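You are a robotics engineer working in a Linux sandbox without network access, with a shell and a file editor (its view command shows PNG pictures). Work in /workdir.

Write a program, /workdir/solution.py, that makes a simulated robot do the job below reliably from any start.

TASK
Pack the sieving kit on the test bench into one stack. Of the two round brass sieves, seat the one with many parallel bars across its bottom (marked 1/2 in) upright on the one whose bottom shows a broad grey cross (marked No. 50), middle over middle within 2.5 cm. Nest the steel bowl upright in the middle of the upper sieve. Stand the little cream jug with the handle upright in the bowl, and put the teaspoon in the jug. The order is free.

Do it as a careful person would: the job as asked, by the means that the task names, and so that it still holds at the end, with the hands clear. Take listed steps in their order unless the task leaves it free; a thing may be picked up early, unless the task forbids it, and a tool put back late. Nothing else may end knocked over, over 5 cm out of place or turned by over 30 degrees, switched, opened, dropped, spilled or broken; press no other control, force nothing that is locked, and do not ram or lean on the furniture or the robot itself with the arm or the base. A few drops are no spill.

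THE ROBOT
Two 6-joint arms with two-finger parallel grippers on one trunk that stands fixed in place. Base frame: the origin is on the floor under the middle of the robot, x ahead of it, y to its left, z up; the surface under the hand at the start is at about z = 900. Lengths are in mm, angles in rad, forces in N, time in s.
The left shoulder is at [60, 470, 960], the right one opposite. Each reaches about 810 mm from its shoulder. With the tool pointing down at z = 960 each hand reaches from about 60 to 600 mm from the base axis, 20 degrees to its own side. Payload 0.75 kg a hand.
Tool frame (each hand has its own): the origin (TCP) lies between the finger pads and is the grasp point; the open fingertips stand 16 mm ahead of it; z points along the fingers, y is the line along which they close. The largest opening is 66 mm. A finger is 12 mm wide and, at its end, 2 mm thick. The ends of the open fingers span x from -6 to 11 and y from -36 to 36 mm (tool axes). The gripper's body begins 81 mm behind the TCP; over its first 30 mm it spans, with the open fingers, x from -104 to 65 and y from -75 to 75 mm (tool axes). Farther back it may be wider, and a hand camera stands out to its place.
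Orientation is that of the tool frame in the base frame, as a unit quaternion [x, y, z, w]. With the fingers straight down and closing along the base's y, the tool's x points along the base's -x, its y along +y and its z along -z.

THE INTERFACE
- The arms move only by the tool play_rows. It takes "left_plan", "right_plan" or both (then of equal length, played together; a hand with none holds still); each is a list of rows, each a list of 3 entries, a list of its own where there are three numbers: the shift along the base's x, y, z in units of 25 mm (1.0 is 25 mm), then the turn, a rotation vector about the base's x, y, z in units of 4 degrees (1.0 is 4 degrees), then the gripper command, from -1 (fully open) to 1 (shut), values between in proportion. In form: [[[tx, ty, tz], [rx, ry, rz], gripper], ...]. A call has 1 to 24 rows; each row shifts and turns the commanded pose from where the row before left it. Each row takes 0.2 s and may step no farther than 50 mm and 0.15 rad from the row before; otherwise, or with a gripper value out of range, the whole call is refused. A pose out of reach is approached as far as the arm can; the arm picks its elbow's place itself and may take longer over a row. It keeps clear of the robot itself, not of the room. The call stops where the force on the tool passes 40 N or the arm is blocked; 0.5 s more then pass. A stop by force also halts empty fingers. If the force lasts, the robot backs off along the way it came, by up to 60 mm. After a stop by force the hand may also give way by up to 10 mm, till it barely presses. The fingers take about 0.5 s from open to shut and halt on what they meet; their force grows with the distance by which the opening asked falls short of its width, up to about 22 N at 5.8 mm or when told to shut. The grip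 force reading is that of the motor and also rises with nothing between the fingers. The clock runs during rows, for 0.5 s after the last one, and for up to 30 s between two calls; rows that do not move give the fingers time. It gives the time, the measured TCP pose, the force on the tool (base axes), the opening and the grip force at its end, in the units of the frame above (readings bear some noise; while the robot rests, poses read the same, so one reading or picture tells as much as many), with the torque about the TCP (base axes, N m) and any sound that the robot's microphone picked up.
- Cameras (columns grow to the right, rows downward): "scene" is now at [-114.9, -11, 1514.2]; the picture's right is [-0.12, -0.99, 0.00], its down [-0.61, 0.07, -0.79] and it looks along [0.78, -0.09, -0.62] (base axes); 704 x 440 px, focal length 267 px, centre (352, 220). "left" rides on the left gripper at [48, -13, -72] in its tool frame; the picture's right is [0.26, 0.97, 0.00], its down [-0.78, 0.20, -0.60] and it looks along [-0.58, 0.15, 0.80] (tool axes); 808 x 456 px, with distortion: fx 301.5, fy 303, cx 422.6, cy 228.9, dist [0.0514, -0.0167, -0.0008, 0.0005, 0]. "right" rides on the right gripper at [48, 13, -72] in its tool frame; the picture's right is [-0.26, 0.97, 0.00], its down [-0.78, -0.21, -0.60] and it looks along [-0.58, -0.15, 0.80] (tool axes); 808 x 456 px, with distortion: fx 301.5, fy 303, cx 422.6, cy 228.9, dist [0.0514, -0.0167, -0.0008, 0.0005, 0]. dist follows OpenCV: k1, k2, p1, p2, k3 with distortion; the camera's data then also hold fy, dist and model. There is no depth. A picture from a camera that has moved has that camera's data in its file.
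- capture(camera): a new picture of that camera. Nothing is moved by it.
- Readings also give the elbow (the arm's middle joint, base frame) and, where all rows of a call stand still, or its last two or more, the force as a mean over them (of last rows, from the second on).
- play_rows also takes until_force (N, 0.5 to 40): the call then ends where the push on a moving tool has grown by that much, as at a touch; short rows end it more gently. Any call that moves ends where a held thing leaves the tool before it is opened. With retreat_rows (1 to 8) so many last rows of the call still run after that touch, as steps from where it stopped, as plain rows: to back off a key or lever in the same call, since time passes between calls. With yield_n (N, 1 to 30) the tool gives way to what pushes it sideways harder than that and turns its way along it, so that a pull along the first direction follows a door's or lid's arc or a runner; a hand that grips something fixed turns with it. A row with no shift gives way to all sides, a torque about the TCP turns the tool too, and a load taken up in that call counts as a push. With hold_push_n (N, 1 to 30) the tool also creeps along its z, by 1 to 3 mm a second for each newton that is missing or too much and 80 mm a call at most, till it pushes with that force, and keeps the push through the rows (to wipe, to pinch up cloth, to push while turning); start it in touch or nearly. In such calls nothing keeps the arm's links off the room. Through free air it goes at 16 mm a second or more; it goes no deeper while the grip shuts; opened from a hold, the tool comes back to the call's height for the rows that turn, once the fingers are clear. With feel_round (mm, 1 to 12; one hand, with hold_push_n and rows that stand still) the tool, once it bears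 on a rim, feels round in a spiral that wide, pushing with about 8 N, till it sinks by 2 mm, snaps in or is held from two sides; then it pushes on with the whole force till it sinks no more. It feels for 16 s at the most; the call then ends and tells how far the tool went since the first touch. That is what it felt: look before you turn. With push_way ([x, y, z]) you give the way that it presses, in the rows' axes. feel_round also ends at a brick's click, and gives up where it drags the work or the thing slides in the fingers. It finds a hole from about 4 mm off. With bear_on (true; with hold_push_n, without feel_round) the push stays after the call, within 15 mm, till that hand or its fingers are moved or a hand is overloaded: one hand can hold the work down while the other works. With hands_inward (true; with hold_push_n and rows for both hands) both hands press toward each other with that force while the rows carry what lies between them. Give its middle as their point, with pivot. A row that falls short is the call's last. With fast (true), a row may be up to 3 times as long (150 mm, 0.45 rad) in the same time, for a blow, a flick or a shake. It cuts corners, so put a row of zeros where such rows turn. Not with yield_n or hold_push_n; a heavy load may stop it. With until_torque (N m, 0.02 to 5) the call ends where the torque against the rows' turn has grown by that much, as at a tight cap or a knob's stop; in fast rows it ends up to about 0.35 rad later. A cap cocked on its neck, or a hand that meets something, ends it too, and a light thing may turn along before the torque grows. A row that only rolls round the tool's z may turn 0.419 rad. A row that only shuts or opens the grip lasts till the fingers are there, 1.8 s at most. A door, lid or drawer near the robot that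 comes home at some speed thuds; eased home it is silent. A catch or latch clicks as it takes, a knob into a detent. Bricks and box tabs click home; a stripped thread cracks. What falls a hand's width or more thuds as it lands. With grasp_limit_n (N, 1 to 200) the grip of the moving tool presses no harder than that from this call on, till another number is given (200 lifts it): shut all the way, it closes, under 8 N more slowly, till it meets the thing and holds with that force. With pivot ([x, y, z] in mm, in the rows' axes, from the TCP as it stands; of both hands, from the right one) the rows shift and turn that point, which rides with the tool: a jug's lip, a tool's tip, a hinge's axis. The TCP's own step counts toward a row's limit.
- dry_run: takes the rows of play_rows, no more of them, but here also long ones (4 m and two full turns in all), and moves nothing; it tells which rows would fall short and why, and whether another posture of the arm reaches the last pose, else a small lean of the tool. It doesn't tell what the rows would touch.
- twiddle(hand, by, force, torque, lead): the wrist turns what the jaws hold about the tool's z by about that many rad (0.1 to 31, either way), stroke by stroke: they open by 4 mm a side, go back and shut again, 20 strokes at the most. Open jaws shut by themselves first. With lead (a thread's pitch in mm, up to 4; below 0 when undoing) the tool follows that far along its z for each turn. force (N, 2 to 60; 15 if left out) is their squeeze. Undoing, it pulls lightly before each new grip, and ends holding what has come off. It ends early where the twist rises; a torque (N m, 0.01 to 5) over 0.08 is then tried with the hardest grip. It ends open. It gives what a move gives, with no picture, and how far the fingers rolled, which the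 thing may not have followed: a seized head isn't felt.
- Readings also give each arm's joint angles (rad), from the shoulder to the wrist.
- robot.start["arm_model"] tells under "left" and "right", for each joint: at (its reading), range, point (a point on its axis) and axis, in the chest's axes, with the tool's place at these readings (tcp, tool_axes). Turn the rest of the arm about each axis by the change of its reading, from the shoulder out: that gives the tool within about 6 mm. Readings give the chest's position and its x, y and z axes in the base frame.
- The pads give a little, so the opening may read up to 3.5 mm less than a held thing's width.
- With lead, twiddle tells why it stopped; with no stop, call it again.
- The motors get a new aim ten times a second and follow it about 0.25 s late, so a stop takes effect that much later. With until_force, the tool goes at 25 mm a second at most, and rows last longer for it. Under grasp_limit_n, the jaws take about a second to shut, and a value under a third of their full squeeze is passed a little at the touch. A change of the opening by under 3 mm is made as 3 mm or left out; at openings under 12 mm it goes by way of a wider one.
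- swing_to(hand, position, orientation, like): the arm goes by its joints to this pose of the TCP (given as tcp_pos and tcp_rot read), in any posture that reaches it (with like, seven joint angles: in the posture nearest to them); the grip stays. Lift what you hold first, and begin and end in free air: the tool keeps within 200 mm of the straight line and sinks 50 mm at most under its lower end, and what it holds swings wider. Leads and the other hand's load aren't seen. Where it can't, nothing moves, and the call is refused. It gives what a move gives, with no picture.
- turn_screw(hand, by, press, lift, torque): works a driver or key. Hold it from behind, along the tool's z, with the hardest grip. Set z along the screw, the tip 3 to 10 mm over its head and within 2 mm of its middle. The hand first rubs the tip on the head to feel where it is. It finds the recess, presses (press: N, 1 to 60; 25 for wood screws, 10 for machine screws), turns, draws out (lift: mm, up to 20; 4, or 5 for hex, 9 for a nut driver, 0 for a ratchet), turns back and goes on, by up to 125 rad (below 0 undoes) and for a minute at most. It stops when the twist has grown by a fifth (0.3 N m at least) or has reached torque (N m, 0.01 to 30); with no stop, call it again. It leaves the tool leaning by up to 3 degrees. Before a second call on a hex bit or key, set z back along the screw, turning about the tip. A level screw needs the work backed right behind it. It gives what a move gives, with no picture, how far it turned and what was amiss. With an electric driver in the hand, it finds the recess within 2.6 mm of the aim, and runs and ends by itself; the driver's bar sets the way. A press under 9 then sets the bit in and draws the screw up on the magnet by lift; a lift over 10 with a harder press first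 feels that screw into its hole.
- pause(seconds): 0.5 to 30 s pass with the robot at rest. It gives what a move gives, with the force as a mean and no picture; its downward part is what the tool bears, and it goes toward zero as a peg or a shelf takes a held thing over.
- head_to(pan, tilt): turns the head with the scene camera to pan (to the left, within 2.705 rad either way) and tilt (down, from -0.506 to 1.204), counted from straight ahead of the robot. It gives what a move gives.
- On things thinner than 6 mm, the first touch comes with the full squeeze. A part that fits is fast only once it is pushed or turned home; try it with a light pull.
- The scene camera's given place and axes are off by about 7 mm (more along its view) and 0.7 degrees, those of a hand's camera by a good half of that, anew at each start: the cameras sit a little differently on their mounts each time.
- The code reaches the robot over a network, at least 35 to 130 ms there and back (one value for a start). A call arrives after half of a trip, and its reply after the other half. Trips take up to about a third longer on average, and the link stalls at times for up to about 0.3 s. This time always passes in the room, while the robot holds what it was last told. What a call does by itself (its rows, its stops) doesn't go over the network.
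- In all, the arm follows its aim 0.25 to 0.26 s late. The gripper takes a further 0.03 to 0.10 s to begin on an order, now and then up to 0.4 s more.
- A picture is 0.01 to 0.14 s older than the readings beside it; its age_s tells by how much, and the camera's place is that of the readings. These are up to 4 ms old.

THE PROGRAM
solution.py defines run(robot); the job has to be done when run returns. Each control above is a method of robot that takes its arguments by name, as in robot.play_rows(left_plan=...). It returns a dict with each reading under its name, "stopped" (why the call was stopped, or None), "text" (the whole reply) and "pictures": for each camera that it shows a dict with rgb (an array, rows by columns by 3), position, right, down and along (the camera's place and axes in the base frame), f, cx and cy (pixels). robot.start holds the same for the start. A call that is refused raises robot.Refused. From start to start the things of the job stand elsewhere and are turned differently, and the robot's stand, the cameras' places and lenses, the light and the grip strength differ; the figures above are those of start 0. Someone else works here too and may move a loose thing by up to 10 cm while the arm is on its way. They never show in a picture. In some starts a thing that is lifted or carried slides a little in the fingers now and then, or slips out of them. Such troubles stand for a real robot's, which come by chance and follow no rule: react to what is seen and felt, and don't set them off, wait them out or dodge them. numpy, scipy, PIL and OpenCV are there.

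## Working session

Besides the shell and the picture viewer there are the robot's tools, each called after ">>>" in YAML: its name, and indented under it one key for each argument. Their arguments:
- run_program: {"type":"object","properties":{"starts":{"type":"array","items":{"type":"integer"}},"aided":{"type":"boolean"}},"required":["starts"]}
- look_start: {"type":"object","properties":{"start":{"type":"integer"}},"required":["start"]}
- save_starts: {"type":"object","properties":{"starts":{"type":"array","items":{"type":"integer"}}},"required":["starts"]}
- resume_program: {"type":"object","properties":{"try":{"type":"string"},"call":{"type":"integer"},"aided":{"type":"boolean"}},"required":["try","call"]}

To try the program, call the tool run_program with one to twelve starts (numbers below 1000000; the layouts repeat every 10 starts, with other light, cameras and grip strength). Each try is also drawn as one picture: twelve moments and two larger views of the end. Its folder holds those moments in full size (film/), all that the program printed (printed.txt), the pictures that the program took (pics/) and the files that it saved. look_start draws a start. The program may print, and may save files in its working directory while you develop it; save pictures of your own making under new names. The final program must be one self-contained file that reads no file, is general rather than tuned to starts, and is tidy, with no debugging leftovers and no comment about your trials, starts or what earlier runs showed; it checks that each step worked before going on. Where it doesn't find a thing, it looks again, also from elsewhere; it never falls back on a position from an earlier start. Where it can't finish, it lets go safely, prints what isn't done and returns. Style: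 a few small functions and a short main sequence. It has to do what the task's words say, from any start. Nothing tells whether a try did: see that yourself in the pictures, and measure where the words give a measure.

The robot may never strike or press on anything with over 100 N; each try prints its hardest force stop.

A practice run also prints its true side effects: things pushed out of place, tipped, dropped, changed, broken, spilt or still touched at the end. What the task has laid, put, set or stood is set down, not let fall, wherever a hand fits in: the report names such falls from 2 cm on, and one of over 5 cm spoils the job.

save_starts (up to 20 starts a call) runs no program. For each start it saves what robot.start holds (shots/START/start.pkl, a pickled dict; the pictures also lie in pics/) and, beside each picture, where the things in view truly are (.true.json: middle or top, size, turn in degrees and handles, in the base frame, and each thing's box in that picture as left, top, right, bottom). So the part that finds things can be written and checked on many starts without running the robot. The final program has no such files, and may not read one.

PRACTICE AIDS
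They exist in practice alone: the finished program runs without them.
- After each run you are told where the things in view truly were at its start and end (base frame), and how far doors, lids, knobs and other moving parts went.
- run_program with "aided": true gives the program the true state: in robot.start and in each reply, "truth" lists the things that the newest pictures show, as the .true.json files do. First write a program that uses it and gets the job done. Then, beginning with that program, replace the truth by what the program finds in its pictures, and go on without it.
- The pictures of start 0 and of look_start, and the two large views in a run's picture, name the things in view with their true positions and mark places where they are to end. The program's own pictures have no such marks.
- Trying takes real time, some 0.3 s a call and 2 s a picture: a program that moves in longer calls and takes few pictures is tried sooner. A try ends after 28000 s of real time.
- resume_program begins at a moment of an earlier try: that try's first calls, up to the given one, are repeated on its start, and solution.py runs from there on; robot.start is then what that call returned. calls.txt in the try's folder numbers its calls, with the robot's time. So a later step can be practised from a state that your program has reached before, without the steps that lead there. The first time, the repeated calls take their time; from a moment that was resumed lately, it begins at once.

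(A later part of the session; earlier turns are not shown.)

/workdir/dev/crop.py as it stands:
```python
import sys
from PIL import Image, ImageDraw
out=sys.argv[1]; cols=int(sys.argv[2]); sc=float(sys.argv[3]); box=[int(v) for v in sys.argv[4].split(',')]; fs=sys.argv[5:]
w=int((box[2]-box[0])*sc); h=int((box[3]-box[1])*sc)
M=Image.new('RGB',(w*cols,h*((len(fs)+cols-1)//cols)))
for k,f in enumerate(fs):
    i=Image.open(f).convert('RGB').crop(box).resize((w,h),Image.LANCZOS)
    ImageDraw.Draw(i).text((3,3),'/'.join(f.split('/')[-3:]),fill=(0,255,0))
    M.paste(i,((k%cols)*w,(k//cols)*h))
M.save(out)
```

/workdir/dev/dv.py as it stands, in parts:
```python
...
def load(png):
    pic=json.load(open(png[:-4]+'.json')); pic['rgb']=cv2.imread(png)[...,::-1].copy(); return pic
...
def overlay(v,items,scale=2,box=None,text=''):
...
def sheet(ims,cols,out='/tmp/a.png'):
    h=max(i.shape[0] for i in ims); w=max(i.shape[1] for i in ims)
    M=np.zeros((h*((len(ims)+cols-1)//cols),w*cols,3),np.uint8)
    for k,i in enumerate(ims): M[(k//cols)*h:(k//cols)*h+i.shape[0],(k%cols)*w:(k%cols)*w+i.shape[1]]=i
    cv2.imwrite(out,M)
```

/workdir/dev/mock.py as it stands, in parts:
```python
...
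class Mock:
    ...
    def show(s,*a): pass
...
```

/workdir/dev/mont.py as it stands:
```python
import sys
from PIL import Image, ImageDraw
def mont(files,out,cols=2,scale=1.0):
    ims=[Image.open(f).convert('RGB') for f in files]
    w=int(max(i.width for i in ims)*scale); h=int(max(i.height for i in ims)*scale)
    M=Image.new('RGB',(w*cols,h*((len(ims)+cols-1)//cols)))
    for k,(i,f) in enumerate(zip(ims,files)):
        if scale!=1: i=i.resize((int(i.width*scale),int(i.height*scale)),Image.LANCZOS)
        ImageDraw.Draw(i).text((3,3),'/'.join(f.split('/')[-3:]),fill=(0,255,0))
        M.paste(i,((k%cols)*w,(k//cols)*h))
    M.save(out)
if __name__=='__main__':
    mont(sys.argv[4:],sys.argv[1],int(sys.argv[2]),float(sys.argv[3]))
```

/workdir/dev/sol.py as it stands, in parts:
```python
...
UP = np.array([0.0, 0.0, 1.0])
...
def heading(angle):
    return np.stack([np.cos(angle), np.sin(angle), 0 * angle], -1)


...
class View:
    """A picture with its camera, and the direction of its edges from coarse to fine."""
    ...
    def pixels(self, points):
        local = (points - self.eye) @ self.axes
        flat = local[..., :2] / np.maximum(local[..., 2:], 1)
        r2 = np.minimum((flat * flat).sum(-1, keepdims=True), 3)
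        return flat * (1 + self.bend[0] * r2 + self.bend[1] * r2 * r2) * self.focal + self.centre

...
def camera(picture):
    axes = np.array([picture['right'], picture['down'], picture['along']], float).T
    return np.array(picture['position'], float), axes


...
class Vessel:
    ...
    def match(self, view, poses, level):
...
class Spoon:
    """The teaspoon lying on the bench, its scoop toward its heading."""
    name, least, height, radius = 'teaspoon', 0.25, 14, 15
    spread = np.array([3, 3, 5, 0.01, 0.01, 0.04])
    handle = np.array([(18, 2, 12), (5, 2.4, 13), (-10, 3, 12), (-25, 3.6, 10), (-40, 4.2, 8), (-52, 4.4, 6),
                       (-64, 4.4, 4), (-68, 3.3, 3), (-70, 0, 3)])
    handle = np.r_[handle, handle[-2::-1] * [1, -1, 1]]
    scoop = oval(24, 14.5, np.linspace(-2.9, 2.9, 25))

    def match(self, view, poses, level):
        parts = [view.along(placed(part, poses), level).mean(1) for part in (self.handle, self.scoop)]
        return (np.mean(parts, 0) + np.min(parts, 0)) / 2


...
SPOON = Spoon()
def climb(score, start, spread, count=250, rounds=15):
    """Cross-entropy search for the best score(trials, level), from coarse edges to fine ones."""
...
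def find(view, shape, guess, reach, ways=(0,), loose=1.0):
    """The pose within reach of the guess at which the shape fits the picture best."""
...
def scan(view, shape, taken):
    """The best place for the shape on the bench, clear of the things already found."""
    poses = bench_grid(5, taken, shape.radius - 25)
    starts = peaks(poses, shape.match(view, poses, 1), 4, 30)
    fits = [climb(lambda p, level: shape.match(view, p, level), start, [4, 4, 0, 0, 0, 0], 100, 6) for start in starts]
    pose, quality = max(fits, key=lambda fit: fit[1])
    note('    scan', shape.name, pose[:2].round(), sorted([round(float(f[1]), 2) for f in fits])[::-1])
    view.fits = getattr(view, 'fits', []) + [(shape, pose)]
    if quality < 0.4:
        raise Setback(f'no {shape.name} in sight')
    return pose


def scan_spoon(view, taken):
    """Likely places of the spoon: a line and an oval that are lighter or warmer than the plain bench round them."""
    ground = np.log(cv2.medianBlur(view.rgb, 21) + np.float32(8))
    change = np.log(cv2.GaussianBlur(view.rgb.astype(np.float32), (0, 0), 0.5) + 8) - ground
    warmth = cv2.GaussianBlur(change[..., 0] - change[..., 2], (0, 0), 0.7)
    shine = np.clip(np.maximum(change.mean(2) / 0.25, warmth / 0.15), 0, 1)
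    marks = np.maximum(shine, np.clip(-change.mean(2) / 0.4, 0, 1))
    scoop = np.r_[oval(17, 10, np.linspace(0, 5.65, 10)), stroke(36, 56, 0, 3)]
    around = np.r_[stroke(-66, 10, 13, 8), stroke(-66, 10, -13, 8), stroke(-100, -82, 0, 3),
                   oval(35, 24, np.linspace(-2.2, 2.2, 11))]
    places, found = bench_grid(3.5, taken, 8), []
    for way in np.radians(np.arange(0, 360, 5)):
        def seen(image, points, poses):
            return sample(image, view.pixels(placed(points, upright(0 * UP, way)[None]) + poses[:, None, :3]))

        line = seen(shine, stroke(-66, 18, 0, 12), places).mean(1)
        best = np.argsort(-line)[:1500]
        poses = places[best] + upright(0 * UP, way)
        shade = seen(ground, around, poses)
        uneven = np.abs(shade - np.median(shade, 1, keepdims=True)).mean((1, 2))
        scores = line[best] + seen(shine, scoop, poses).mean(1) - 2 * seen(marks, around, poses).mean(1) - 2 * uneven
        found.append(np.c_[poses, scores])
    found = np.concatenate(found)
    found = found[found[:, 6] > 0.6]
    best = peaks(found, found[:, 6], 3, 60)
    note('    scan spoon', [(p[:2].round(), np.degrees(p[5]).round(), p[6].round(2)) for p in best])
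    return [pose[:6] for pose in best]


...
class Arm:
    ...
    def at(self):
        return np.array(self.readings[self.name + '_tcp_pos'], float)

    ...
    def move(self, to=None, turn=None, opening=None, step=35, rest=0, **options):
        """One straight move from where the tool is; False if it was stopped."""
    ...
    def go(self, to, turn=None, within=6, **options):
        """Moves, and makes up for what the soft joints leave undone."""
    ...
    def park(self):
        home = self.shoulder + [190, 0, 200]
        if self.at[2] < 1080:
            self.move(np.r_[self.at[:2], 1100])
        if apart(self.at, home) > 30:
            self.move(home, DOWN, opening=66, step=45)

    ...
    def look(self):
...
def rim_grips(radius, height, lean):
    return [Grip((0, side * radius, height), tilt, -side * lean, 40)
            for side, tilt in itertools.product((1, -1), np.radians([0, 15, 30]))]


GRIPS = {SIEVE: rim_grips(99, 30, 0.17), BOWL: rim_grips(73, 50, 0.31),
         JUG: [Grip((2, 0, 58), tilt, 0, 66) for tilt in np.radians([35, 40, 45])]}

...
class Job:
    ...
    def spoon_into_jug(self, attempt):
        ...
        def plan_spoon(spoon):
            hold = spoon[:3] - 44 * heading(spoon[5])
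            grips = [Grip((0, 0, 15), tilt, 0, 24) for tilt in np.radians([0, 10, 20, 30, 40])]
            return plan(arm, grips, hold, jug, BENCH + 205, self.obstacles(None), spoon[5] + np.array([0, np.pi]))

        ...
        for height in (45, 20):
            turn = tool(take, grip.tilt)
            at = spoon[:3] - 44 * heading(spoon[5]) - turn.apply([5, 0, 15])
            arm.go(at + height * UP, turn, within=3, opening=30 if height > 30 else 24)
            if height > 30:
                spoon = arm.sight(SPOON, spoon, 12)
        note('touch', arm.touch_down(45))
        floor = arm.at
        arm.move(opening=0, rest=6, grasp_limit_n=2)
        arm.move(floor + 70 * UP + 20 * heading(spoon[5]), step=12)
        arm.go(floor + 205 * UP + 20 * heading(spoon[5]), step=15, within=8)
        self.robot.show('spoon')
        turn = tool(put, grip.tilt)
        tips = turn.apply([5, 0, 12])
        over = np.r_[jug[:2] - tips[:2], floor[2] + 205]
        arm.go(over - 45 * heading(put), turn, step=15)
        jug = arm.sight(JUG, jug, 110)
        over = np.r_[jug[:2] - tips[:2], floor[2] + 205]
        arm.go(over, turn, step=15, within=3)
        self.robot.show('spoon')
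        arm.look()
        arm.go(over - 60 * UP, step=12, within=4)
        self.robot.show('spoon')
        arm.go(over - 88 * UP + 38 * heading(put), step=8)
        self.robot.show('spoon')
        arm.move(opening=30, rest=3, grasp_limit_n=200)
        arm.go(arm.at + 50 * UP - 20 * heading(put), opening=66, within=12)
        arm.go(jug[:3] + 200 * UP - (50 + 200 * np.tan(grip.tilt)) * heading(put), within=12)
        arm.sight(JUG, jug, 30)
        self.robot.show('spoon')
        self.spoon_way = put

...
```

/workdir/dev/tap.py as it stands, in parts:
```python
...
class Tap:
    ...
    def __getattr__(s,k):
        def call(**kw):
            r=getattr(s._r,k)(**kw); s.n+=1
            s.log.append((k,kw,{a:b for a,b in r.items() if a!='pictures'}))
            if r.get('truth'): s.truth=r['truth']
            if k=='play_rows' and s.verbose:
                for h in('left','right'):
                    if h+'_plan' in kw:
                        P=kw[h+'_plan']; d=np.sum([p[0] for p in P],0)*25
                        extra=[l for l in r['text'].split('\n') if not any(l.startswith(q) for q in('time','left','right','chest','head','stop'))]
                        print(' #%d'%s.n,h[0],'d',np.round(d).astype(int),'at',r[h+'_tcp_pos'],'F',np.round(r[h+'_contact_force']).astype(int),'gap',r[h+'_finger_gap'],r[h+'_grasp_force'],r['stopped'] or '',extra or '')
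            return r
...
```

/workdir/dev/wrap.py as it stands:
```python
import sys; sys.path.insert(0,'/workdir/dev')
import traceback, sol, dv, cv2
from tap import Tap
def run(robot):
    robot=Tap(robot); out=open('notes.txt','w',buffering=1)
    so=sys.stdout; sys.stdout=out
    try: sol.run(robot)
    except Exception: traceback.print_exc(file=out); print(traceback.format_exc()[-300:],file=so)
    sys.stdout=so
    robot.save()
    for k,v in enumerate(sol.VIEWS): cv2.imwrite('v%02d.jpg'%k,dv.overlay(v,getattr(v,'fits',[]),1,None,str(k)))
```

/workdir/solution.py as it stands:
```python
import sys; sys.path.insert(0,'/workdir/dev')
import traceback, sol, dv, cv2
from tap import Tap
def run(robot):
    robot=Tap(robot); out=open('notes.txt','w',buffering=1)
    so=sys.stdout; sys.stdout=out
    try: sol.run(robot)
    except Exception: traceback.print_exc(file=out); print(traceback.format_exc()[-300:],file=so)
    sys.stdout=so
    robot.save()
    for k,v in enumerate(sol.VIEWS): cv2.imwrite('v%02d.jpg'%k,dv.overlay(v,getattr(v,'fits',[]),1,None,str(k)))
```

```bash
cd /workdir; cut -c1-230 runs/011_start0/notes.txt | grep -v '^ *File\|^ *[~^]' | head -32; python3 dev/mont.py /tmp/a.png 2 0.9 runs/011_start0/v0*.jpg
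```

```text
    seat left [-6.2 -0.8 -0.6] 0.56
    seat right [-0.2  3.8 -1.5] 0.57
 #1 l d [-30 390  -1] at [252.4, 471.1, 1164.3] F [10  1  8] gap 66.0 0.1  
 #2 r d [ -45 -273   -2] at [254.4, -473.6, 1166.5] F [10  0  9] gap 66.0 0.0  
    scan sieve [457.  21.] [0.75, 0.71, 0.38, 0.37]
    scan sieve [456. 266.] [0.71, 0.38, 0.35, 0.28]
    scan jug [ 409. -198.] [0.82, 0.47, 0.41, 0.33]
    scan bowl [ 454. -296.] [0.4, 0.35, 0.32, 0.31]
    scan spoon [(array([ 412., -110.]), np.float64(0.0), np.float64(1.05)), (array([ 307., -480.]), np.float64(265.0), np.float64(0.75)), (array([374., 458.]), np.float64(270.0), np.float64(0.7))]
    plan 2.5 (0, 0, 15) [20.  0. 40.]
 #5 r d [  60  276 -116] at [307.4, -198.4, 1042.2] F [-5 -9 -2] gap 66.0 0.0  
    seat right [ 0.3  3.4 -1.6] 0.62
    find jug q 0.74 off [-18.2  -3.8   2.6] lean [0.9 2.9 0. ] n 3
 #7 r d [ 24  89 -17] at [333.9, -110.5, 1027.2] F [ -7 -13  -6] gap 66.0 0.1  
    seat right [ 0.2  3.6 -1.5] 0.62
    find teaspoon q 0.28 off [ 0.5 -9.7  2.5] lean [-1.2 -1.1 -2.2] n 3
    plan 2.2 (0, 0, 15) [10. -2. 40.]
 #9 r d [ 35  -5 -59] at [366.7, -111.9, 967.8] F [-11 -14  -4] gap 29.9 0.0  
 #10 r d [ 2 -3  1] at [370.3, -113.6, 968.2] F [0 1 3] gap 29.9 0.1  
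    find teaspoon q 0.35 off [-0.4 -0.1 -0.7] lean [-0.7 -1.8 -1.6] n 6
 #12 r d [ -4  -1 -27] at [368.0, -116.3, 942.5] F [5 5 5] gap 24.1 0.1  
 #13 r d [  0   0 -45] at [365.5, -118.8, 918.8] F [-2 -5 -4] gap 24.1 0.6 stopped in row 10 (right hand): the force on the tool changed by as much as was asked; the commanded pose now lies on the row's line, as far along as the t
touch True
 #14 r d [0 0 0] at [363.4, -120.3, 919.5] F [-5 -6  0] gap 8.8 3.3  
 #15 r d [22  1 69] at [385.5, -117.4, 985.7] F [ -9 -11  -6] gap 8.8 4.1  
 #16 r d [  0  -2 138] at [387.1, -117.1, 1093.7] F [5 5 6] gap 0.0 0.0 stopped in row 8 (right hand): the held thing left the tool; the commanded pose is now the measured one ['heard: thud, thud']
Traceback (most recent call last):
sol.Setback: stopped in row 8 (right hand): the held thing left the tool; the commanded pose is now the measured one
```

View /tmp/a.png

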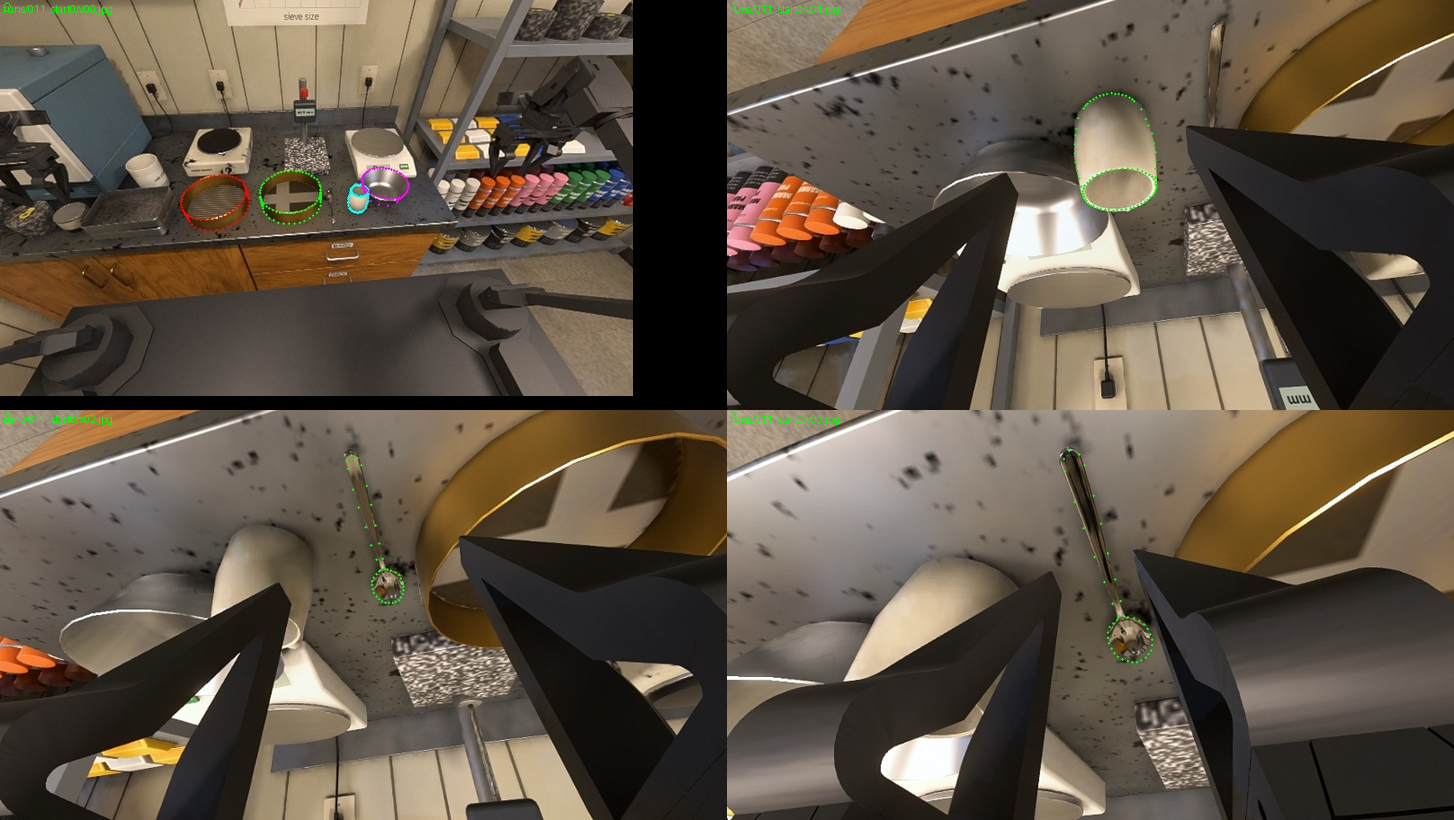

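```bash
cd /workdir; cat > dev/t8.py <<'E'
from dv import *
import sol
from sol import *
from scipy.optimize import minimize
sol.note=lambda *a:None
def hv(f,seat_tool):
    p=load(f); eye,axes=camera(p); return View(p,eye,axes,(6,3,1.2))
S=[('runs/009_start0/pics/011_right.png',(410,-115,0)),('runs/009_start0/pics/016_right.png',(410,-115,0)),('runs/009_start0/pics/029_right.png',(410,-115,0))]
S+=[(f,(410,-115,0)) for f in sorted(glob.glob('runs/011_start0/pics/*_right.png'))[-2:]]
S+=[('runs/006_start5/pics/%s_right.png'%k,(445,-174,171)) for k in('024','026','028','031')]
V=[hv(f,0) for f,_ in S]
hx=np.array([19,12,5,-3,-10,-18,-25,-32,-40,-46,-52,-58,-64,-68,-70.])
kx=np.array([-70,-55,-30,-5,10,19.])
def setshape(q):
    w=np.interp(hx,kx,q[:6]); w[-1]=0; w[-2]*=.75; z=np.interp(hx,kx,q[6:12])
    h=np.c_[hx,w,z]; SPOON.handle=np.r_[h,h[-2::-1]*[1,-1,1]]
    a=np.linspace(-2.9,2.9,25); x=70-q[12]+q[12]*np.cos(a)
    SPOON.scoop=np.c_[x,q[13]*np.sin(a)*(1-q[14]*np.cos(a)),q[15]+q[16]*np.cos(a)]
q=np.array([4.4,4.4,3.7,2.7,2.2,2,3,5.5,9.5,12,13,12,24,14.5,0,9,0.]); setshape(q)
SPOON.least=-1
P=[find(v,SPOON,np.array([s[1][0],s[1][1],900,0,0,np.radians(s[1][2])]),24,np.radians([-6,-3,0,3,6]),loose=2) for v,s in zip(V,S)]
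sd=np.r_[[.3]*6,[1]*6,.7,.4,.03,.7,.7]
for it in range(5):
    def sc(Q,l):
        o=[]
        for x in Q: setshape(x); o.append(np.mean([SPOON.match(v,p[None],2)[0] for v,p in zip(V,P)])-0.002*max(0,x[6:12].max()-13.5)**2-0.002*(x[6]-2.5)**2)
        return np.array(o)
    q,s=climb(sc,q,sd,120,9); setshape(q)
    R=[climb(lambda X,l:SPOON.match(v,X,2)-2*(X[:,3:5]**2).sum(1),p,[1,1,1.5,.01,.01,.01]) for v,p in zip(V,P)]; P=[r[0] for r in R]
    print(q.round(1),round(s,3))
print(np.round([r[1] for r in R],2))
ims=[]
for v,p in zip(V,P):
    u,w=v.pixels(p[:3]+10*heading(p[5])); ims.append(overlay(v,[(SPOON,p)],2,(max(u-70,0),max(w-170,0),u+70,w+170)))
sheet(ims,9)
E
python3 dev/t8.py
```

```text
[ 4.3  4.   3.4  2.4  1.9  2.1  2.7  4.7  9.8 11.1 12.6 11.3 23.9 14.6
  0.   9.   0. ] 0.474
[ 4.2  4.   3.5  1.9  1.9  2.4  2.7  5.1  6.7 10.5 12.8 12.6 23.8 14.6
  0.   8.9  0.1] 0.482
[ 4.2  4.   3.5  1.9  1.9  2.4  2.7  5.1  6.7 10.5 12.8 12.6 23.8 14.6
  0.   8.9  0.1] 0.488
[ 4.1  4.2  3.1  1.9  1.8  2.1  2.4  5.3  5.8  8.5 11.7 13.  23.8 14.5
  0.   8.9  0.1] 0.488
[ 4.1  4.2  3.1  1.9  1.8  2.1  2.4  5.3  5.8  8.5 11.7 13.  23.8 14.5
  0.   8.9  0.1] 0.49
[0.53 0.42 0.42 0.33 0.36 0.66 0.69 0.43 0.53]
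```

View /tmp/a.png

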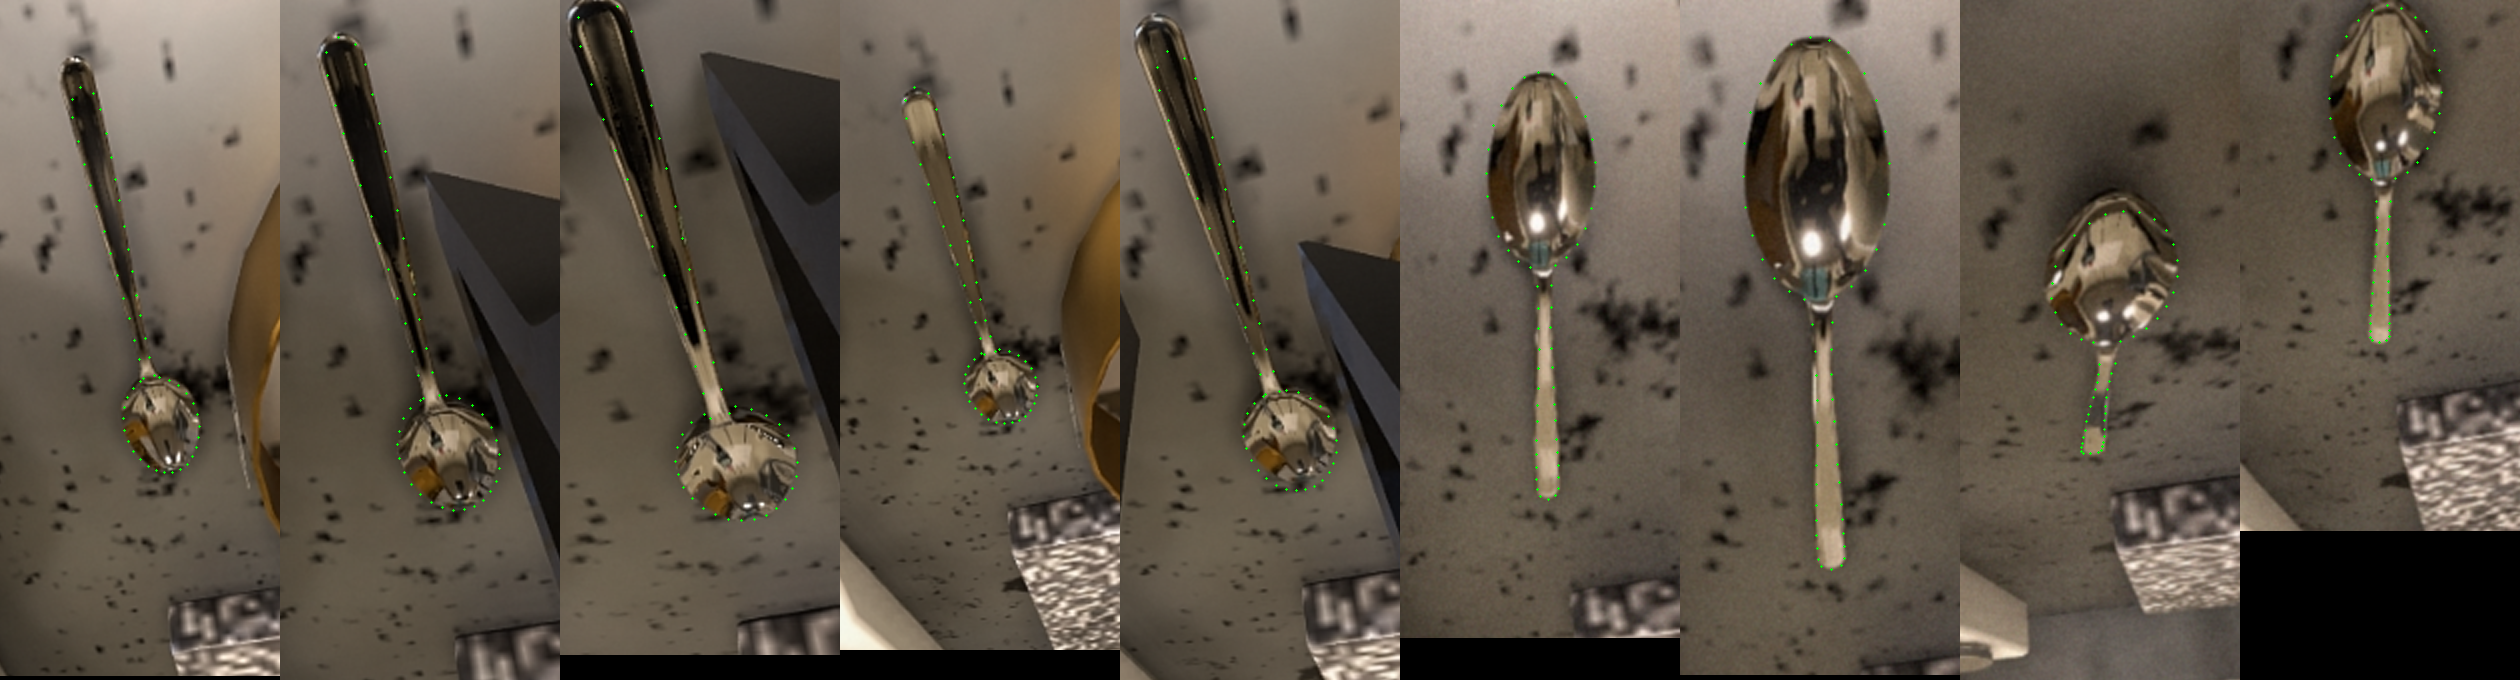

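```bash
cd /workdir; python3 - <<'E'
s=open('dev/sol.py').read()
a=s.index("    handle = np.array([(18, 2, 12)"); b=s.index("    handle = np.r_[handle")
s=s[:a]+"""    handle = np.array([(19, 2.1, 13), (10, 1.8, 12), (2, 1.8, 10), (-6, 2, 9), (-14, 2.3, 8), (-22, 2.7, 7),
                       (-30, 3.1, 6), (-38, 3.5, 6), (-46, 3.8, 5), (-55, 4.2, 5), (-63, 4.2, 4), (-68, 3.1, 3),
                       (-70, 0, 3)])
"""+s[b:]
s=s.replace("'teaspoon', 0.25, 14, 15","'teaspoon', 0.2, 14, 15")
s=s.replace("spoon[:3] - 44 * heading(spoon[5])","spoon[:3] - 22 * heading(spoon[5])")
s=s.replace("BENCH + 205, self","BENCH + 195, self")
s=s.replace("""        arm.move(opening=0, rest=6, grasp_limit_n=2)
        arm.move(floor + 70 * UP + 20 * heading(spoon[5]), step=12)
        arm.go(floor + 205 * UP + 20 * heading(spoon[5]), step=15, within=8)
        self.robot.show('spoon')
""","""        arm.move(opening=0, rest=6, grasp_limit_n=1.5)
        arm.look()
        arm.move(floor + 55 * UP + 15 * heading(spoon[5]), step=10)
        self.robot.show('spoon')
        arm.go(floor + 104 * UP + 15 * heading(spoon[5]), step=8, within=6)
        self.robot.show('spoon')
        arm.look()
        arm.move(rest=3, grasp_limit_n=200)
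        self.robot.show('spoon')
        arm.look()
        arm.go(floor + 185 * UP + 15 * heading(spoon[5]), step=15, within=8)
        self.robot.show('spoon')
""")
s=s.replace("floor[2] + 205]","floor[2] + 185]")
s=s.replace("""        arm.go(over - 60 * UP, step=12, within=4)
        self.robot.show('spoon')
        arm.go(over - 88 * UP + 38 * heading(put), step=8)
        self.robot.show('spoon')
        arm.move(opening=30, rest=3, grasp_limit_n=200)
""","""        arm.go(over - 75 * UP, step=12, within=4)
        self.robot.show('spoon')
        arm.move(rest=2, grasp_limit_n=1.5)
        arm.go(over - 100 * UP + 27 * heading(put), step=8)
        self.robot.show('spoon')
        arm.move(opening=30, rest=3, grasp_limit_n=200)
""")
s=s.replace("np.radians([35, 40, 45])","np.radians([35, 40, 45, 50])").replace("np.radians([0, 15, 30])","np.radians([0, 15, 30, 42])")
s=s.replace("        if self.at[2] < 1080:\n            self.move(np.r_[self.at[:2], 1100])","        if self.at[2] < 1070:\n            self.move(np.r_[self.at[:2], 1090])")
s=s.replace("if quality < 0.4:","if quality < 0.3:")
s=s.replace("[(p[:2].round(), np.degrees(p[5]).round(), p[6].round(2)) for p in best]","[(int(p[0]), int(p[1]), int(np.degrees(p[5])), round(float(p[6]), 2)) for p in best]")
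open('dev/sol.py','w').write(s)
t=open('dev/tap.py').read()
t=t.replace("r['stopped'] or ''","(r['stopped'] or '').split('): ')[-1][:40]").replace("'at',r[h+'_tcp_pos']","'at',np.round(r[h+'_tcp_pos']).astype(int)")
open('dev/tap.py','w').write(t)
w=open('dev/wrap.py').read()
w=w.replace("print(traceback.format_exc()[-300:],file=so)","print(traceback.format_exc().split('\\n')[-2][:150],file=so)").replace("traceback.print_exc(file=out)","print('\\n'.join(l for l in traceback.format_exc().split('\\n') if 'File' in l or not l.startswith(' '))[-500:])")
open('dev/wrap.py','w').write(w)
E
cp dev/wrap.py solution.py; python3 dev/mock.py 0 7
```

```text
0    plan 2.4 (0, 0, 15) [20.  0. 40.] |    plan 2.4 (0, 0, 15) [20.  0. 40.] |    plan 0.7 (0, -99, 30) [   0.  -80. -100.] |    plan 3.8 (0, 73, 50) [30. 70. 90.] |    plan 4.9 (2, 0, 58) [45. 40. 50.] |66 ('right', 37, array([ 575., -431., 1130.]), 593)
7    plan 4.0 (0, 0, 15) [30.  0. 30.] |    plan 4.0 (0, 0, 15) [30.  0. 30.] |    plan 0.9 (0, -99, 30) [   0.  -70. -100.] |    plan 9.2 (0, 73, 50) [42. 70. 90.] |    plan 16.0 (2, 0, 58) [ 50. -10.  50.] |66 ('right', 59, array([ 503.,   58., 1103.]), 601)
```

>>> run_program:
  starts: [0]
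  aided: true

```text
start 0: the program ran to its end; ended at 173 s after 169 calls; force stops 0; side effects: none; picture: runs/012_start0/film.png
truly, at the start (base frame, mm): test sieve middle [447.0, 255.0, 926.0], turned 179.0 degrees; test sieve middle [450.0, 13.0, 926.0], turned 0.0 degrees; weighing bowl middle [445.0, -297.0, 930.0], turned 0.0 degrees; creamer jug middle [412.0, -200.0, 937.0], turned 0.0 degrees; teaspoon middle [410.0, -115.0, 907.0], turned 0.0 degrees; gauge plunger middle [655.0, -50.0, 1093.0], slid to -0.0 (shut 0.0, open 75.0); bench balance tare key middle [549.0, -405.0, 938.0], slid to -0.0 (shut 0.0, open 3.0); hot plate dial middle [584.0, 235.0, 939.0], turned to 0.0 degrees (shut 0.0, open 140.0)
truly, at the end (base frame, mm): test sieve middle [446.0, 20.0, 978.0], turned 153.0 degrees; test sieve middle [450.0, 13.0, 926.0], turned 0.0 degrees; weighing bowl middle [434.0, 36.0, 986.0], turned 18.0 degrees; creamer jug middle [423.0, 38.0, 999.0], turned -12.0 degrees; teaspoon middle [440.0, -222.0, 907.0], turned 83.0 degrees; pan of damp stone middle [410.0, 490.0, 952.0], turned -87.0 degrees; pan of damp stone middle [410.0, 490.0, 917.0], turned -90.0 degrees; tin of asphalt binder middle [410.0, 660.0, 927.0], turned 0.0 degrees; sample cup middle [560.0, 490.0, 955.0], turned 0.0 degrees; bench balance tare key middle [549.0, -405.0, 938.0], slid to -0.0 (shut 0.0, open 3.0); sample oven power switch middle [506.0, 715.0, 957.0], turned to -12.0 degrees (shut -12.0, open 12.0); asphalt core middle [410.0, 770.0, 931.0], turned 0.0 degrees; sample oven door middle [495.0, 823.0, 1137.0], turned to 0.0 degrees (shut 0.0, open 110.0)
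truly, parts that move: gauge plunger slides from 0 (shut) to 75 (open) mm: -0 at the start, -0 to -0 on the way, -0 at the end; bench balance tare key slides from 0 (shut) to 3 (open) mm: -0 at the start, -0 to -0 on the way, -0 at the end; hot plate dial turns from 0 (shut) to 140 (open) degrees: 0 at the start, 0 to 0 on the way, 0 at the end; sample oven power switch turns from -12 (shut) to 12 (open) degrees: -12 at the start, -12 to -12 on the way, -12 at the end; sample oven door turns from 0 (shut) to 110 (open) degrees: 0 at the start, 0 to 0 on the way, 0 at the end; bags drawer slides from 0 (shut) to 368 (open) mm: 0 at the start, 0 to 0 on the way, 0 at the end
```

```bash
cd /workdir; cut -c1-170 runs/012_start0/notes.txt | sed -n '18,400p' | grep -v seat
```

```text
 #9 r d [ 56  -9 -59] at [ 388 -112  973] F [0 1 5] gap 29.9 0.0  
 #10 r d [ 2 -6 -6] at [ 391 -118  965] F [2 4 7] gap 29.9 0.1  
    find teaspoon q 0.36 off [ 9.7 -1.6 -8.3] lean [-1.6 -0.8 -2.4] n 3
 #12 r d [  8   0 -31] at [ 399 -118  935] F [0 1 5] gap 24.1 0.0  
 #13 r d [  0   0 -45] at [ 398 -121  919] F [-5 -6 -5] gap 24.1 0.8 the force on the tool changed by as much 
touch True
 #14 r d [0 0 0] at [ 397 -123  919] F [-1 -3  0] gap 6.5 3.3  
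 #16 r d [16  1 55] at [ 414 -121  970] F [-2 -2 -3] gap 2.7 2.9  
   #17 true [([424.0, -117.0, 946.0], 8.0, 94, [894.0, 997.0])]
 #18 r d [-1 -1 53] at [ 416 -120 1014] F [-2 -3 -9] gap 2.7 2.5  
 #19 r d [-2 -2  9] at [ 415 -120 1022] F [10 12  0] gap 2.7 2.6  
   #20 true [([424.0, -117.0, 997.0], 8.0, 94, [944.0, 1049.0])]
 #22 r d [0 0 0] at [ 415 -120 1023] F [15 17  4] gap 2.0 22.2  
   #23 true [([424.0, -116.0, 998.0], 9.0, 95, [946.0, 1051.0])]
 #25 r d [-1 -2 81] at [ 411 -123 1122] F [-14 -18 -13] gap 2.0 21.7  
 #26 r d [  3   2 -17] at [ 413 -121 1106] F [-11 -12  -8] gap 2.0 21.9  
   #27 true [([422.0, -117.0, 1080.0], 9.0, 95, [1028.0, 1133.0])]
 #28 r d [ -48 -112   -1] at [ 370 -231 1096] F [12 11  7] gap 2.0 22.3  
 #29 r d [-5 -2  8] at [ 367 -234 1104] F [11 10  8] gap 2.0 21.8  
    find jug q 0.78 off [ 1.   9.6 -8.1] lean [2.2 1.6 0. ] n 5
 #31 r d [39 31  0] at [ 399 -205 1111] F [-13  -7 -10] gap 2.0 22.1  
 #32 r d [ 7  3 -6] at [ 405 -203 1104] F [-12  -8 -10] gap 2.0 22.2  
   #33 true [([410.0, -193.0, 1079.0], 54.0, 99, [1027.0, 1131.0])]
 #35 r d [  1   1 -75] at [ 409 -202 1036] F [0 2 7] gap 2.0 22.8  
 #36 r d [-3  0 -7] at [ 408 -203 1028] F [2 0 6] gap 2.0 22.0  
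   #37 true [([412.0, -193.0, 1002.0], 54.0, 99, [950.0, 1054.0])]
 #38 r d [0 0 0] at [ 407 -203 1026] F [-2 -2  3] gap 2.7 2.5  
 #39 r d [ 20  18 -22] at [ 424 -187 1000] F [-12 -10  -3] gap 2.7 2.1  
   #40 true [([429.0, -177.0, 975.0], 55.0, 99, [921.0, 1028.0])]
 #41 r d [0 0 0] at [ 425 -187 1000] F [2 2 2] gap 29.6 0.1  
 #42 r d [-15 -13  50] at [ 411 -196 1034] F [ 1  0 -8] gap 65.6 0.0  
 #43 r d [-1 -3 16] at [ 410 -199 1051] F [ 3  1 -6] gap 65.6 0.0  
 #44 r d [-98 -82  47] at [ 317 -284 1112] F [8 8 6] gap 65.6 0.2  
 #45 r d [ -5   2 -14] at [ 310 -283 1100] F [9 6 8] gap 65.6 0.0  
    find jug q 0.77 off [ 6.8  6.9 -4.6] lean [ 2.1 -0.8  0. ] n 6
   #47 true [([438.0, -184.0, 952.0], 69.0, 50, [894.0, 1010.0])]
    plan 0.7 (0, -99, 30) [   0.  -80. -100.]
 #48 r d [ 27 156  67] at [ 332 -130 1164] F [ -7 -11  -9] gap 65.6 0.1  
    find sieve q 0.71 off [ -0.5 -20.9  -6.2] lean [-2.  -0.4  0. ] n 6
 #50 l d [ 191 -123  -33] at [ 439  351 1127] F [-18   6 -13] gap 66.0 0.0  
 #51 l d [  2  -2 -57] at [ 448  347 1062] F [16 -5  7] gap 66.0 0.1  
    find sieve q 0.65 off [-1.9 -6.9 -4.4] lean [ 2.  -2.3  0. ] n 3
 #53 l d [-113 -113  -45] at [ 332  233 1023] F [ 11 -12   5] gap 66.0 0.1  
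 #54 l d [ 11   2 -50] at [340 236 983] F [ 0 -2  6] gap 40.1 0.0  
 #55 l d [  2  -1 -10] at [341 236 968] F [-10   9  -4] gap 40.1 0.1  
 #56 l d [  9   0 -39] at [352 234 933] F [ 1 -3  7] gap 40.1 0.1  
 #57 l d [-1  2 -4] at [351 236 928] F [ 1 -2  7] gap 40.1 0.0  
 #59 l d [0 0 0] at [352 237 927] F [ 1 -1  9] gap 3.7 22.1  
   #60 true [([448.0, 246.0, 931.0], 174.0, 3, [899.0, 963.0]), ([450.0, 13.0, 926.0], 0.0, 0, [900.0, 952.0])]
 #61 l d [-1 -1 97] at [ 349  237 1002] F [  2  -1 -14] gap 3.7 21.3  
 #62 l d [ 2 -1 22] at [ 350  235 1023] F [  1  -2 -14] gap 3.7 22.2  
   #63 true [([446.0, 243.0, 1027.0], 173.0, 3, [996.0, 1057.0]), ([450.0, 13.0, 926.0], 0.0, 0, [900.0, 952.0])]
 #64 l d [  11 -197    0] at [ 361   40 1031] F [-13  22 -14] gap 3.7 22.3  
 #65 l d [ 0 -2 -8] at [ 361   38 1024] F [-13  24 -15] gap 3.7 22.2  
    find sieve q 0.55 off [3.9 0.3 7.9] lean [-1.5 -2.1  0. ] n 4
   #67 true [([455.0, 14.0, 1028.0], 152.0, 2, [999.0, 1057.0]), ([450.0, 13.0, 926.0], 0.0, 0, [900.0, 952.0])]
   off [ 4.   0.1 51.4]
 #68 l d [-4  0 -8] at [ 358   36 1011] F [  8 -14   2] gap 3.7 22.3  
 #69 l d [-1  1  4] at [ 358   36 1006] F [ 13 -22   2] gap 3.7 21.8  
 #70 l d [0 1 9] at [ 357   37 1007] F [ 10 -16  -6] gap 3.7 22.2  
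 #71 l d [0 1 8] at [ 357   38 1013] F [ 4 -8 -9] gap 3.7 21.7  
    find sieve q 0.55 off [-1.1 -0.3 -0.8] lean [-0.9 -1.   0. ] n 6
   #73 true [([451.0, 16.0, 1018.0], 153.0, 2, [989.0, 1047.0]), ([450.0, 13.0, 926.0], 0.0, 0, [900.0, 952.0])]
   off [-1.1  0.3 40.3]
 #74 l d [  0   0 -70] at [ 357   40 1013] F [-7 14 -9] gap 3.7 22.1 the force on the tool changed by as much 
touch True
    find sieve q 0.50 off [  3.    7.1 -12.8] lean [ 2.7 -2.   0. ] n 6
   #76 true [([450.0, 17.0, 1017.0], 152.0, 1, [988.0, 1045.0]), ([450.0, 13.0, 926.0], 0.0, 0, [900.0, 952.0])]
 #77 l d [0 0 0] at [ 357   40 1013] F [-7  9 -6] gap 21.8 0.1  
 #78 l d [-11   2  69] at [ 346   41 1089] F [-13  24 -13] gap 21.8 0.0  
 #79 l d [-96 429  71] at [ 254  467 1163] F [ 8 -1  4] gap 66.0 0.1  
    find sieve q 0.76 off [-1.   0.7 -0.1] lean [-0.9 -0.6  0. ] n 6
   end off [-1.   0.7 51.9]
   #81 true [([450.0, 16.0, 978.0], 152.0, 0, [952.0, 1004.0]), ([450.0, 13.0, 926.0], 0.0, 0, [900.0, 952.0])]
    plan 3.8 (0, 73, 50) [30. 70. 90.]
 #82 l d [  76 -303    8] at [ 324  169 1169] F [ -7   8 -10] gap 66.0 0.0  
    find sieve q 0.62 off [ -4.6 -16.6   4.9] lean [-2.1 -0.3  0. ] n 2
 #84 r d [  73 -299  -36] at [ 402 -426 1135] F [-12   3  -9] gap 65.6 0.0  
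 #85 r d [  6   1 -65] at [ 410 -429 1074] F [ 0 -2  6] gap 65.6 0.1  
    find bowl q 0.55 off [-5.1 -2.4 -1.3] lean [-0.2 -1.   0. ] n 5
 #87 r d [-70 121 -51] at [ 343 -306 1016] F [12  4  3] gap 65.6 0.1  
 #88 r d [ 15  16 -30] at [ 358 -290  994] F [ 1 -2  7] gap 39.8 0.0  
 #89 r d [ 0  0 -9] at [ 358 -289  984] F [1 0 8] gap 39.8 0.0  
 #90 r d [ 19  16 -36] at [ 374 -275  944] F [-5 -4  3] gap 39.8 0.0  
 #91 r d [3 2 5] at [ 376 -272  946] F [-8 -3 -1] gap 39.8 0.0  
 #93 r d [0 0 0] at [ 378 -272  947] F [-4 -4  1] gap 3.4 22.1  
   #94 true [([444.0, -297.0, 931.0], -1.0, 0, [900.0, 961.0])]
 #95 r d [  0  -1 162] at [ 382 -270 1095] F [  2   1 -10] gap 3.4 22.0  
 #96 r d [-4 -3 14] at [ 378 -272 1108] F [  1   3 -10] gap 3.4 22.0  
   #97 true [([444.0, -297.0, 1087.0], -2.0, 4, [1050.0, 1125.0])]
 #98 r d [  5 295   0] at [ 379   17 1117] F [-12 -19 -13] gap 3.4 22.7  
 #99 r d [ 4  6 -9] at [ 382   24 1106] F [-14 -20 -13] gap 3.4 22.0  
    find bowl q 0.53 off [ 2.2  5.8 -2.2] lean [0.8 2.7 0. ] n 6
   #101 true [([452.0, 25.0, 1085.0], 18.0, 3, [1048.0, 1122.0])]
   off [  0.8   7.2 100. ]
 #102 r d [-1 -7  4] at [ 383   21 1104] F [3 6 1] gap 3.4 22.0  
 #103 r d [-2 -5  7] at [ 383   19 1098] F [16 25 10] gap 3.4 22.2  
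 #104 r d [-2 -2 13] at [ 383   16 1105] F [  2   2 -10] gap 3.4 22.1  
 #105 r d [-2  0  5] at [ 384   16 1114] F [15 19  8] gap 3.4 22.1  
    find bowl q 0.54 off [14.8 -8.3 -5.3] lean [0.9 1.  0. ] n 6
   #107 true [([454.0, 17.0, 1095.0], 18.0, 3, [1059.0, 1131.0])]
   off [ 17.7  -9.3 102.5]
 #108 r d [-18   9 -78] at [ 364   21 1038] F [14 20  3] gap 3.4 22.2  
 #109 r d [ 3  4 -1] at [ 364   22 1042] F [-4 -8 -9] gap 3.4 21.8  
 #110 r d [ 2  2 -6] at [ 366   24 1052] F [-10 -18  -8] gap 3.4 22.1  
 #111 r d [  0   1 -15] at [ 364   26 1043] F [0 1 5] gap 3.4 21.5  
    find bowl q 0.52 off [-2.8 -1.2 -2.3] lean [-0.4  0.3  0. ] n 6
   #113 true [([434.0, 27.0, 1022.0], 18.0, 3, [985.0, 1058.0])]
   off [-4.4  0.5 28.6]
 #114 r d [ 4  0 -4] at [ 366   26 1036] F [-5 -6  0] gap 3.4 22.1  
 #115 r d [3 0 3] at [ 369   26 1037] F [-4 -7 -1] gap 3.4 22.3  
 #116 r d [  0   0 -59] at [ 369   26 1035] F [-10 -15  -8] gap 3.4 21.7 the force on the tool changed by as much 
touch True
    find bowl q 0.52 off [ 28.  -24.6   5.1] lean [1.9 7.7 0. ] n 2
   #118 true [([439.0, 27.0, 1014.0], 18.0, 3, [978.0, 1051.0])]
 #119 r d [0 0 0] at [ 368   26 1035] F [-1 -1 -1] gap 21.4 0.0  
 #120 r d [-19 -36  57] at [ 354   -4 1084] F [ 9 16  3] gap 21.4 0.1  
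 #121 r d [-104 -466   76] at [ 252 -472 1178] F [ 3  0 -8] gap 66.0 0.0  
    find bowl q 0.70 off [-7.7 13.   2.9] lean [-0.9 -2.6  0. ] n 6
   end off [-7.7 13.   6.9]
   #123 true [([440.0, 30.0, 986.0], 17.0, 0, [956.0, 1017.0])]
    plan 5.5 (2, 0, 58) [50. 40. 60.]
 #124 l d [-2 11  4] at [ 323  172 1169] F [  9 -11  11] gap 66.0 0.0  
    find bowl q 0.68 off [-7.7 -7.3 -0.5] lean [-0.6 -2.2  0. ] n 6
 #126 r d [ 100  227 -113] at [ 349 -252 1071] F [ 0 -1  6] gap 66.0 0.1  
 #127 r d [  3   5 -66] at [ 352 -244 1006] F [ 2 -1  7] gap 66.0 0.0  
    find jug q 0.59 off [-16.7  -6.8   0.1] lean [-0.8  2.   0. ] n 3
 #129 r d [ 14  15 -10] at [ 362 -230  989] F [-9 -7 -4] gap 66.0 0.1  
 #130 r d [4 1 6] at [ 365 -227  996] F [-11  -6  -2] gap 66.0 0.1  
    find jug q 0.63 off [-0.6 -0.1  0.9] lean [-0.3  0.3  0. ] n 6
 #132 r d [ 7  3 -5] at [ 370 -224  990] F [-11  -6   0] gap 66.0 0.1  
 #133 r d [ 28  23 -29] at [ 399 -203  961] F [-10  -7   2] gap 66.0 0.1  
 #135 r d [0 0 0] at [ 401 -203  961] F [-10  -7   0] gap 61.5 21.8  
   #136 true [([413.0, -201.0, 938.0], -3.0, 0, [900.0, 975.0])]
 #137 r d [ -3   2 145] at [ 402 -197 1092] F [  2   0 -10] gap 61.5 22.3  
 #138 r d [-4 -4 15] at [ 397 -200 1106] F [  2   1 -10] gap 61.5 22.4  
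   #139 true [([409.0, -197.0, 1083.0], -3.0, 0, [1045.0, 1120.0])]
 #140 r d [ 56 236  -3] at [ 454   29 1112] F [-16 -18 -11] gap 61.5 22.3  
 #141 r d [-1  7 -9] at [ 454   38 1103] F [-17 -21 -12] gap 61.5 22.5  
    find jug q 0.46 off [14.9  0.6 -5.1] lean [-0.3  4.5  0. ] n 6
   #143 true [([465.0, 46.0, 1078.0], 17.0, 1, [1040.0, 1117.0])]
   off [21.5  4.6 79.1]
 #144 r d [-22  -5   5] at [ 436   40 1086] F [19 21  5] gap 61.5 22.1  
 #145 r d [-4 -7 22] at [ 432   35 1109] F [17 20  6] gap 61.5 21.9  
    find jug q 0.49 off [ 10.5 -16.3  -5.9] lean [-2.6  6.4  0. ] n 6
   #147 true [([442.0, 43.0, 1085.0], 17.0, 1, [1046.0, 1123.0])]
   off [  9.6 -14.6  79.8]
 #148 r d [-10  15 -55] at [ 420   45 1063] F [12 14  4] gap 61.5 21.5  
 #149 r d [ 2  4 -8] at [ 419   47 1063] F [-4 -6 -3] gap 61.5 21.8  
 #150 r d [ 3  2 -8] at [ 418   49 1060] F [-12 -13  -4] gap 61.5 22.0  
 #151 r d [ 4  0 -6] at [ 421   49 1055] F [-13 -17  -8] gap 61.5 21.6  
    find jug q 0.56 off [ 8.8 -2.3 -9.9] lean [-2.4 -0.4  0. ] n 6
   #153 true [([432.0, 57.0, 1030.0], 18.0, 1, [991.0, 1068.0])]
   off [ 7.9 -2.7 15.1]
 #154 r d [-8  3 10] at [ 418   50 1058] F [-10 -13  -9] gap 61.5 21.7  
 #155 r d [-5  1  7] at [ 415   53 1060] F [ -8 -11  -8] gap 61.5 22.3  
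 #156 r d [-2 -1  5] at [ 414   54 1060] F [ 7 11  1] gap 61.5 22.0  
 #157 r d [-1 -2  4] at [ 414   54 1061] F [14 18  1] gap 61.5 22.1  
 #158 r d [  0   0 -45] at [ 415   49 1029] F [14 14  6] gap 61.5 22.1  
touch False
    find jug q 0.57 off [-15.5   9.3  -1.9] lean [-1.7  3.6  0. ] n 3
   #160 true [([426.0, 57.0, 1004.0], 18.0, 1, [966.0, 1042.0])]
 #161 r d [0 0 0] at [ 416   49 1029] F [5 5 3] gap 66.0 0.0  
 #162 r d [-27 -48  44] at [ 386    8 1065] F [11 17  2] gap 66.0 0.1  
 #163 r d [ 0  0 25] at [ 385    6 1082] F [ 0  1 -9] gap 66.0 0.0  
 #164 r d [-135 -476   78] at [ 250 -470 1191] F [-1  1 -9] gap 66.0 0.0  
    find jug q 0.58 off [-19.4  -5.3  -5.9] lean [-1.3  7.5  0. ] n 3
   end off [-25.   -7.3  -3.9]
   #166 true [([423.0, 38.0, 999.0], -12.0, 8, [956.0, 1042.0])]
 #167 l d [-72 296 -11] at [ 254  473 1167] F [9 0 7] gap 66.0 0.1  
```

```bash
cd /workdir; ls runs/012_start0/v*.jpg | wc -l; python3 dev/crop.py /tmp/a.png 4 1.1 220,0,640,300 runs/012_start0/v{12,13,17,20,21,22,23,25,26,29,30,31,32,33,34,28}.jpg
```

```text
35
```

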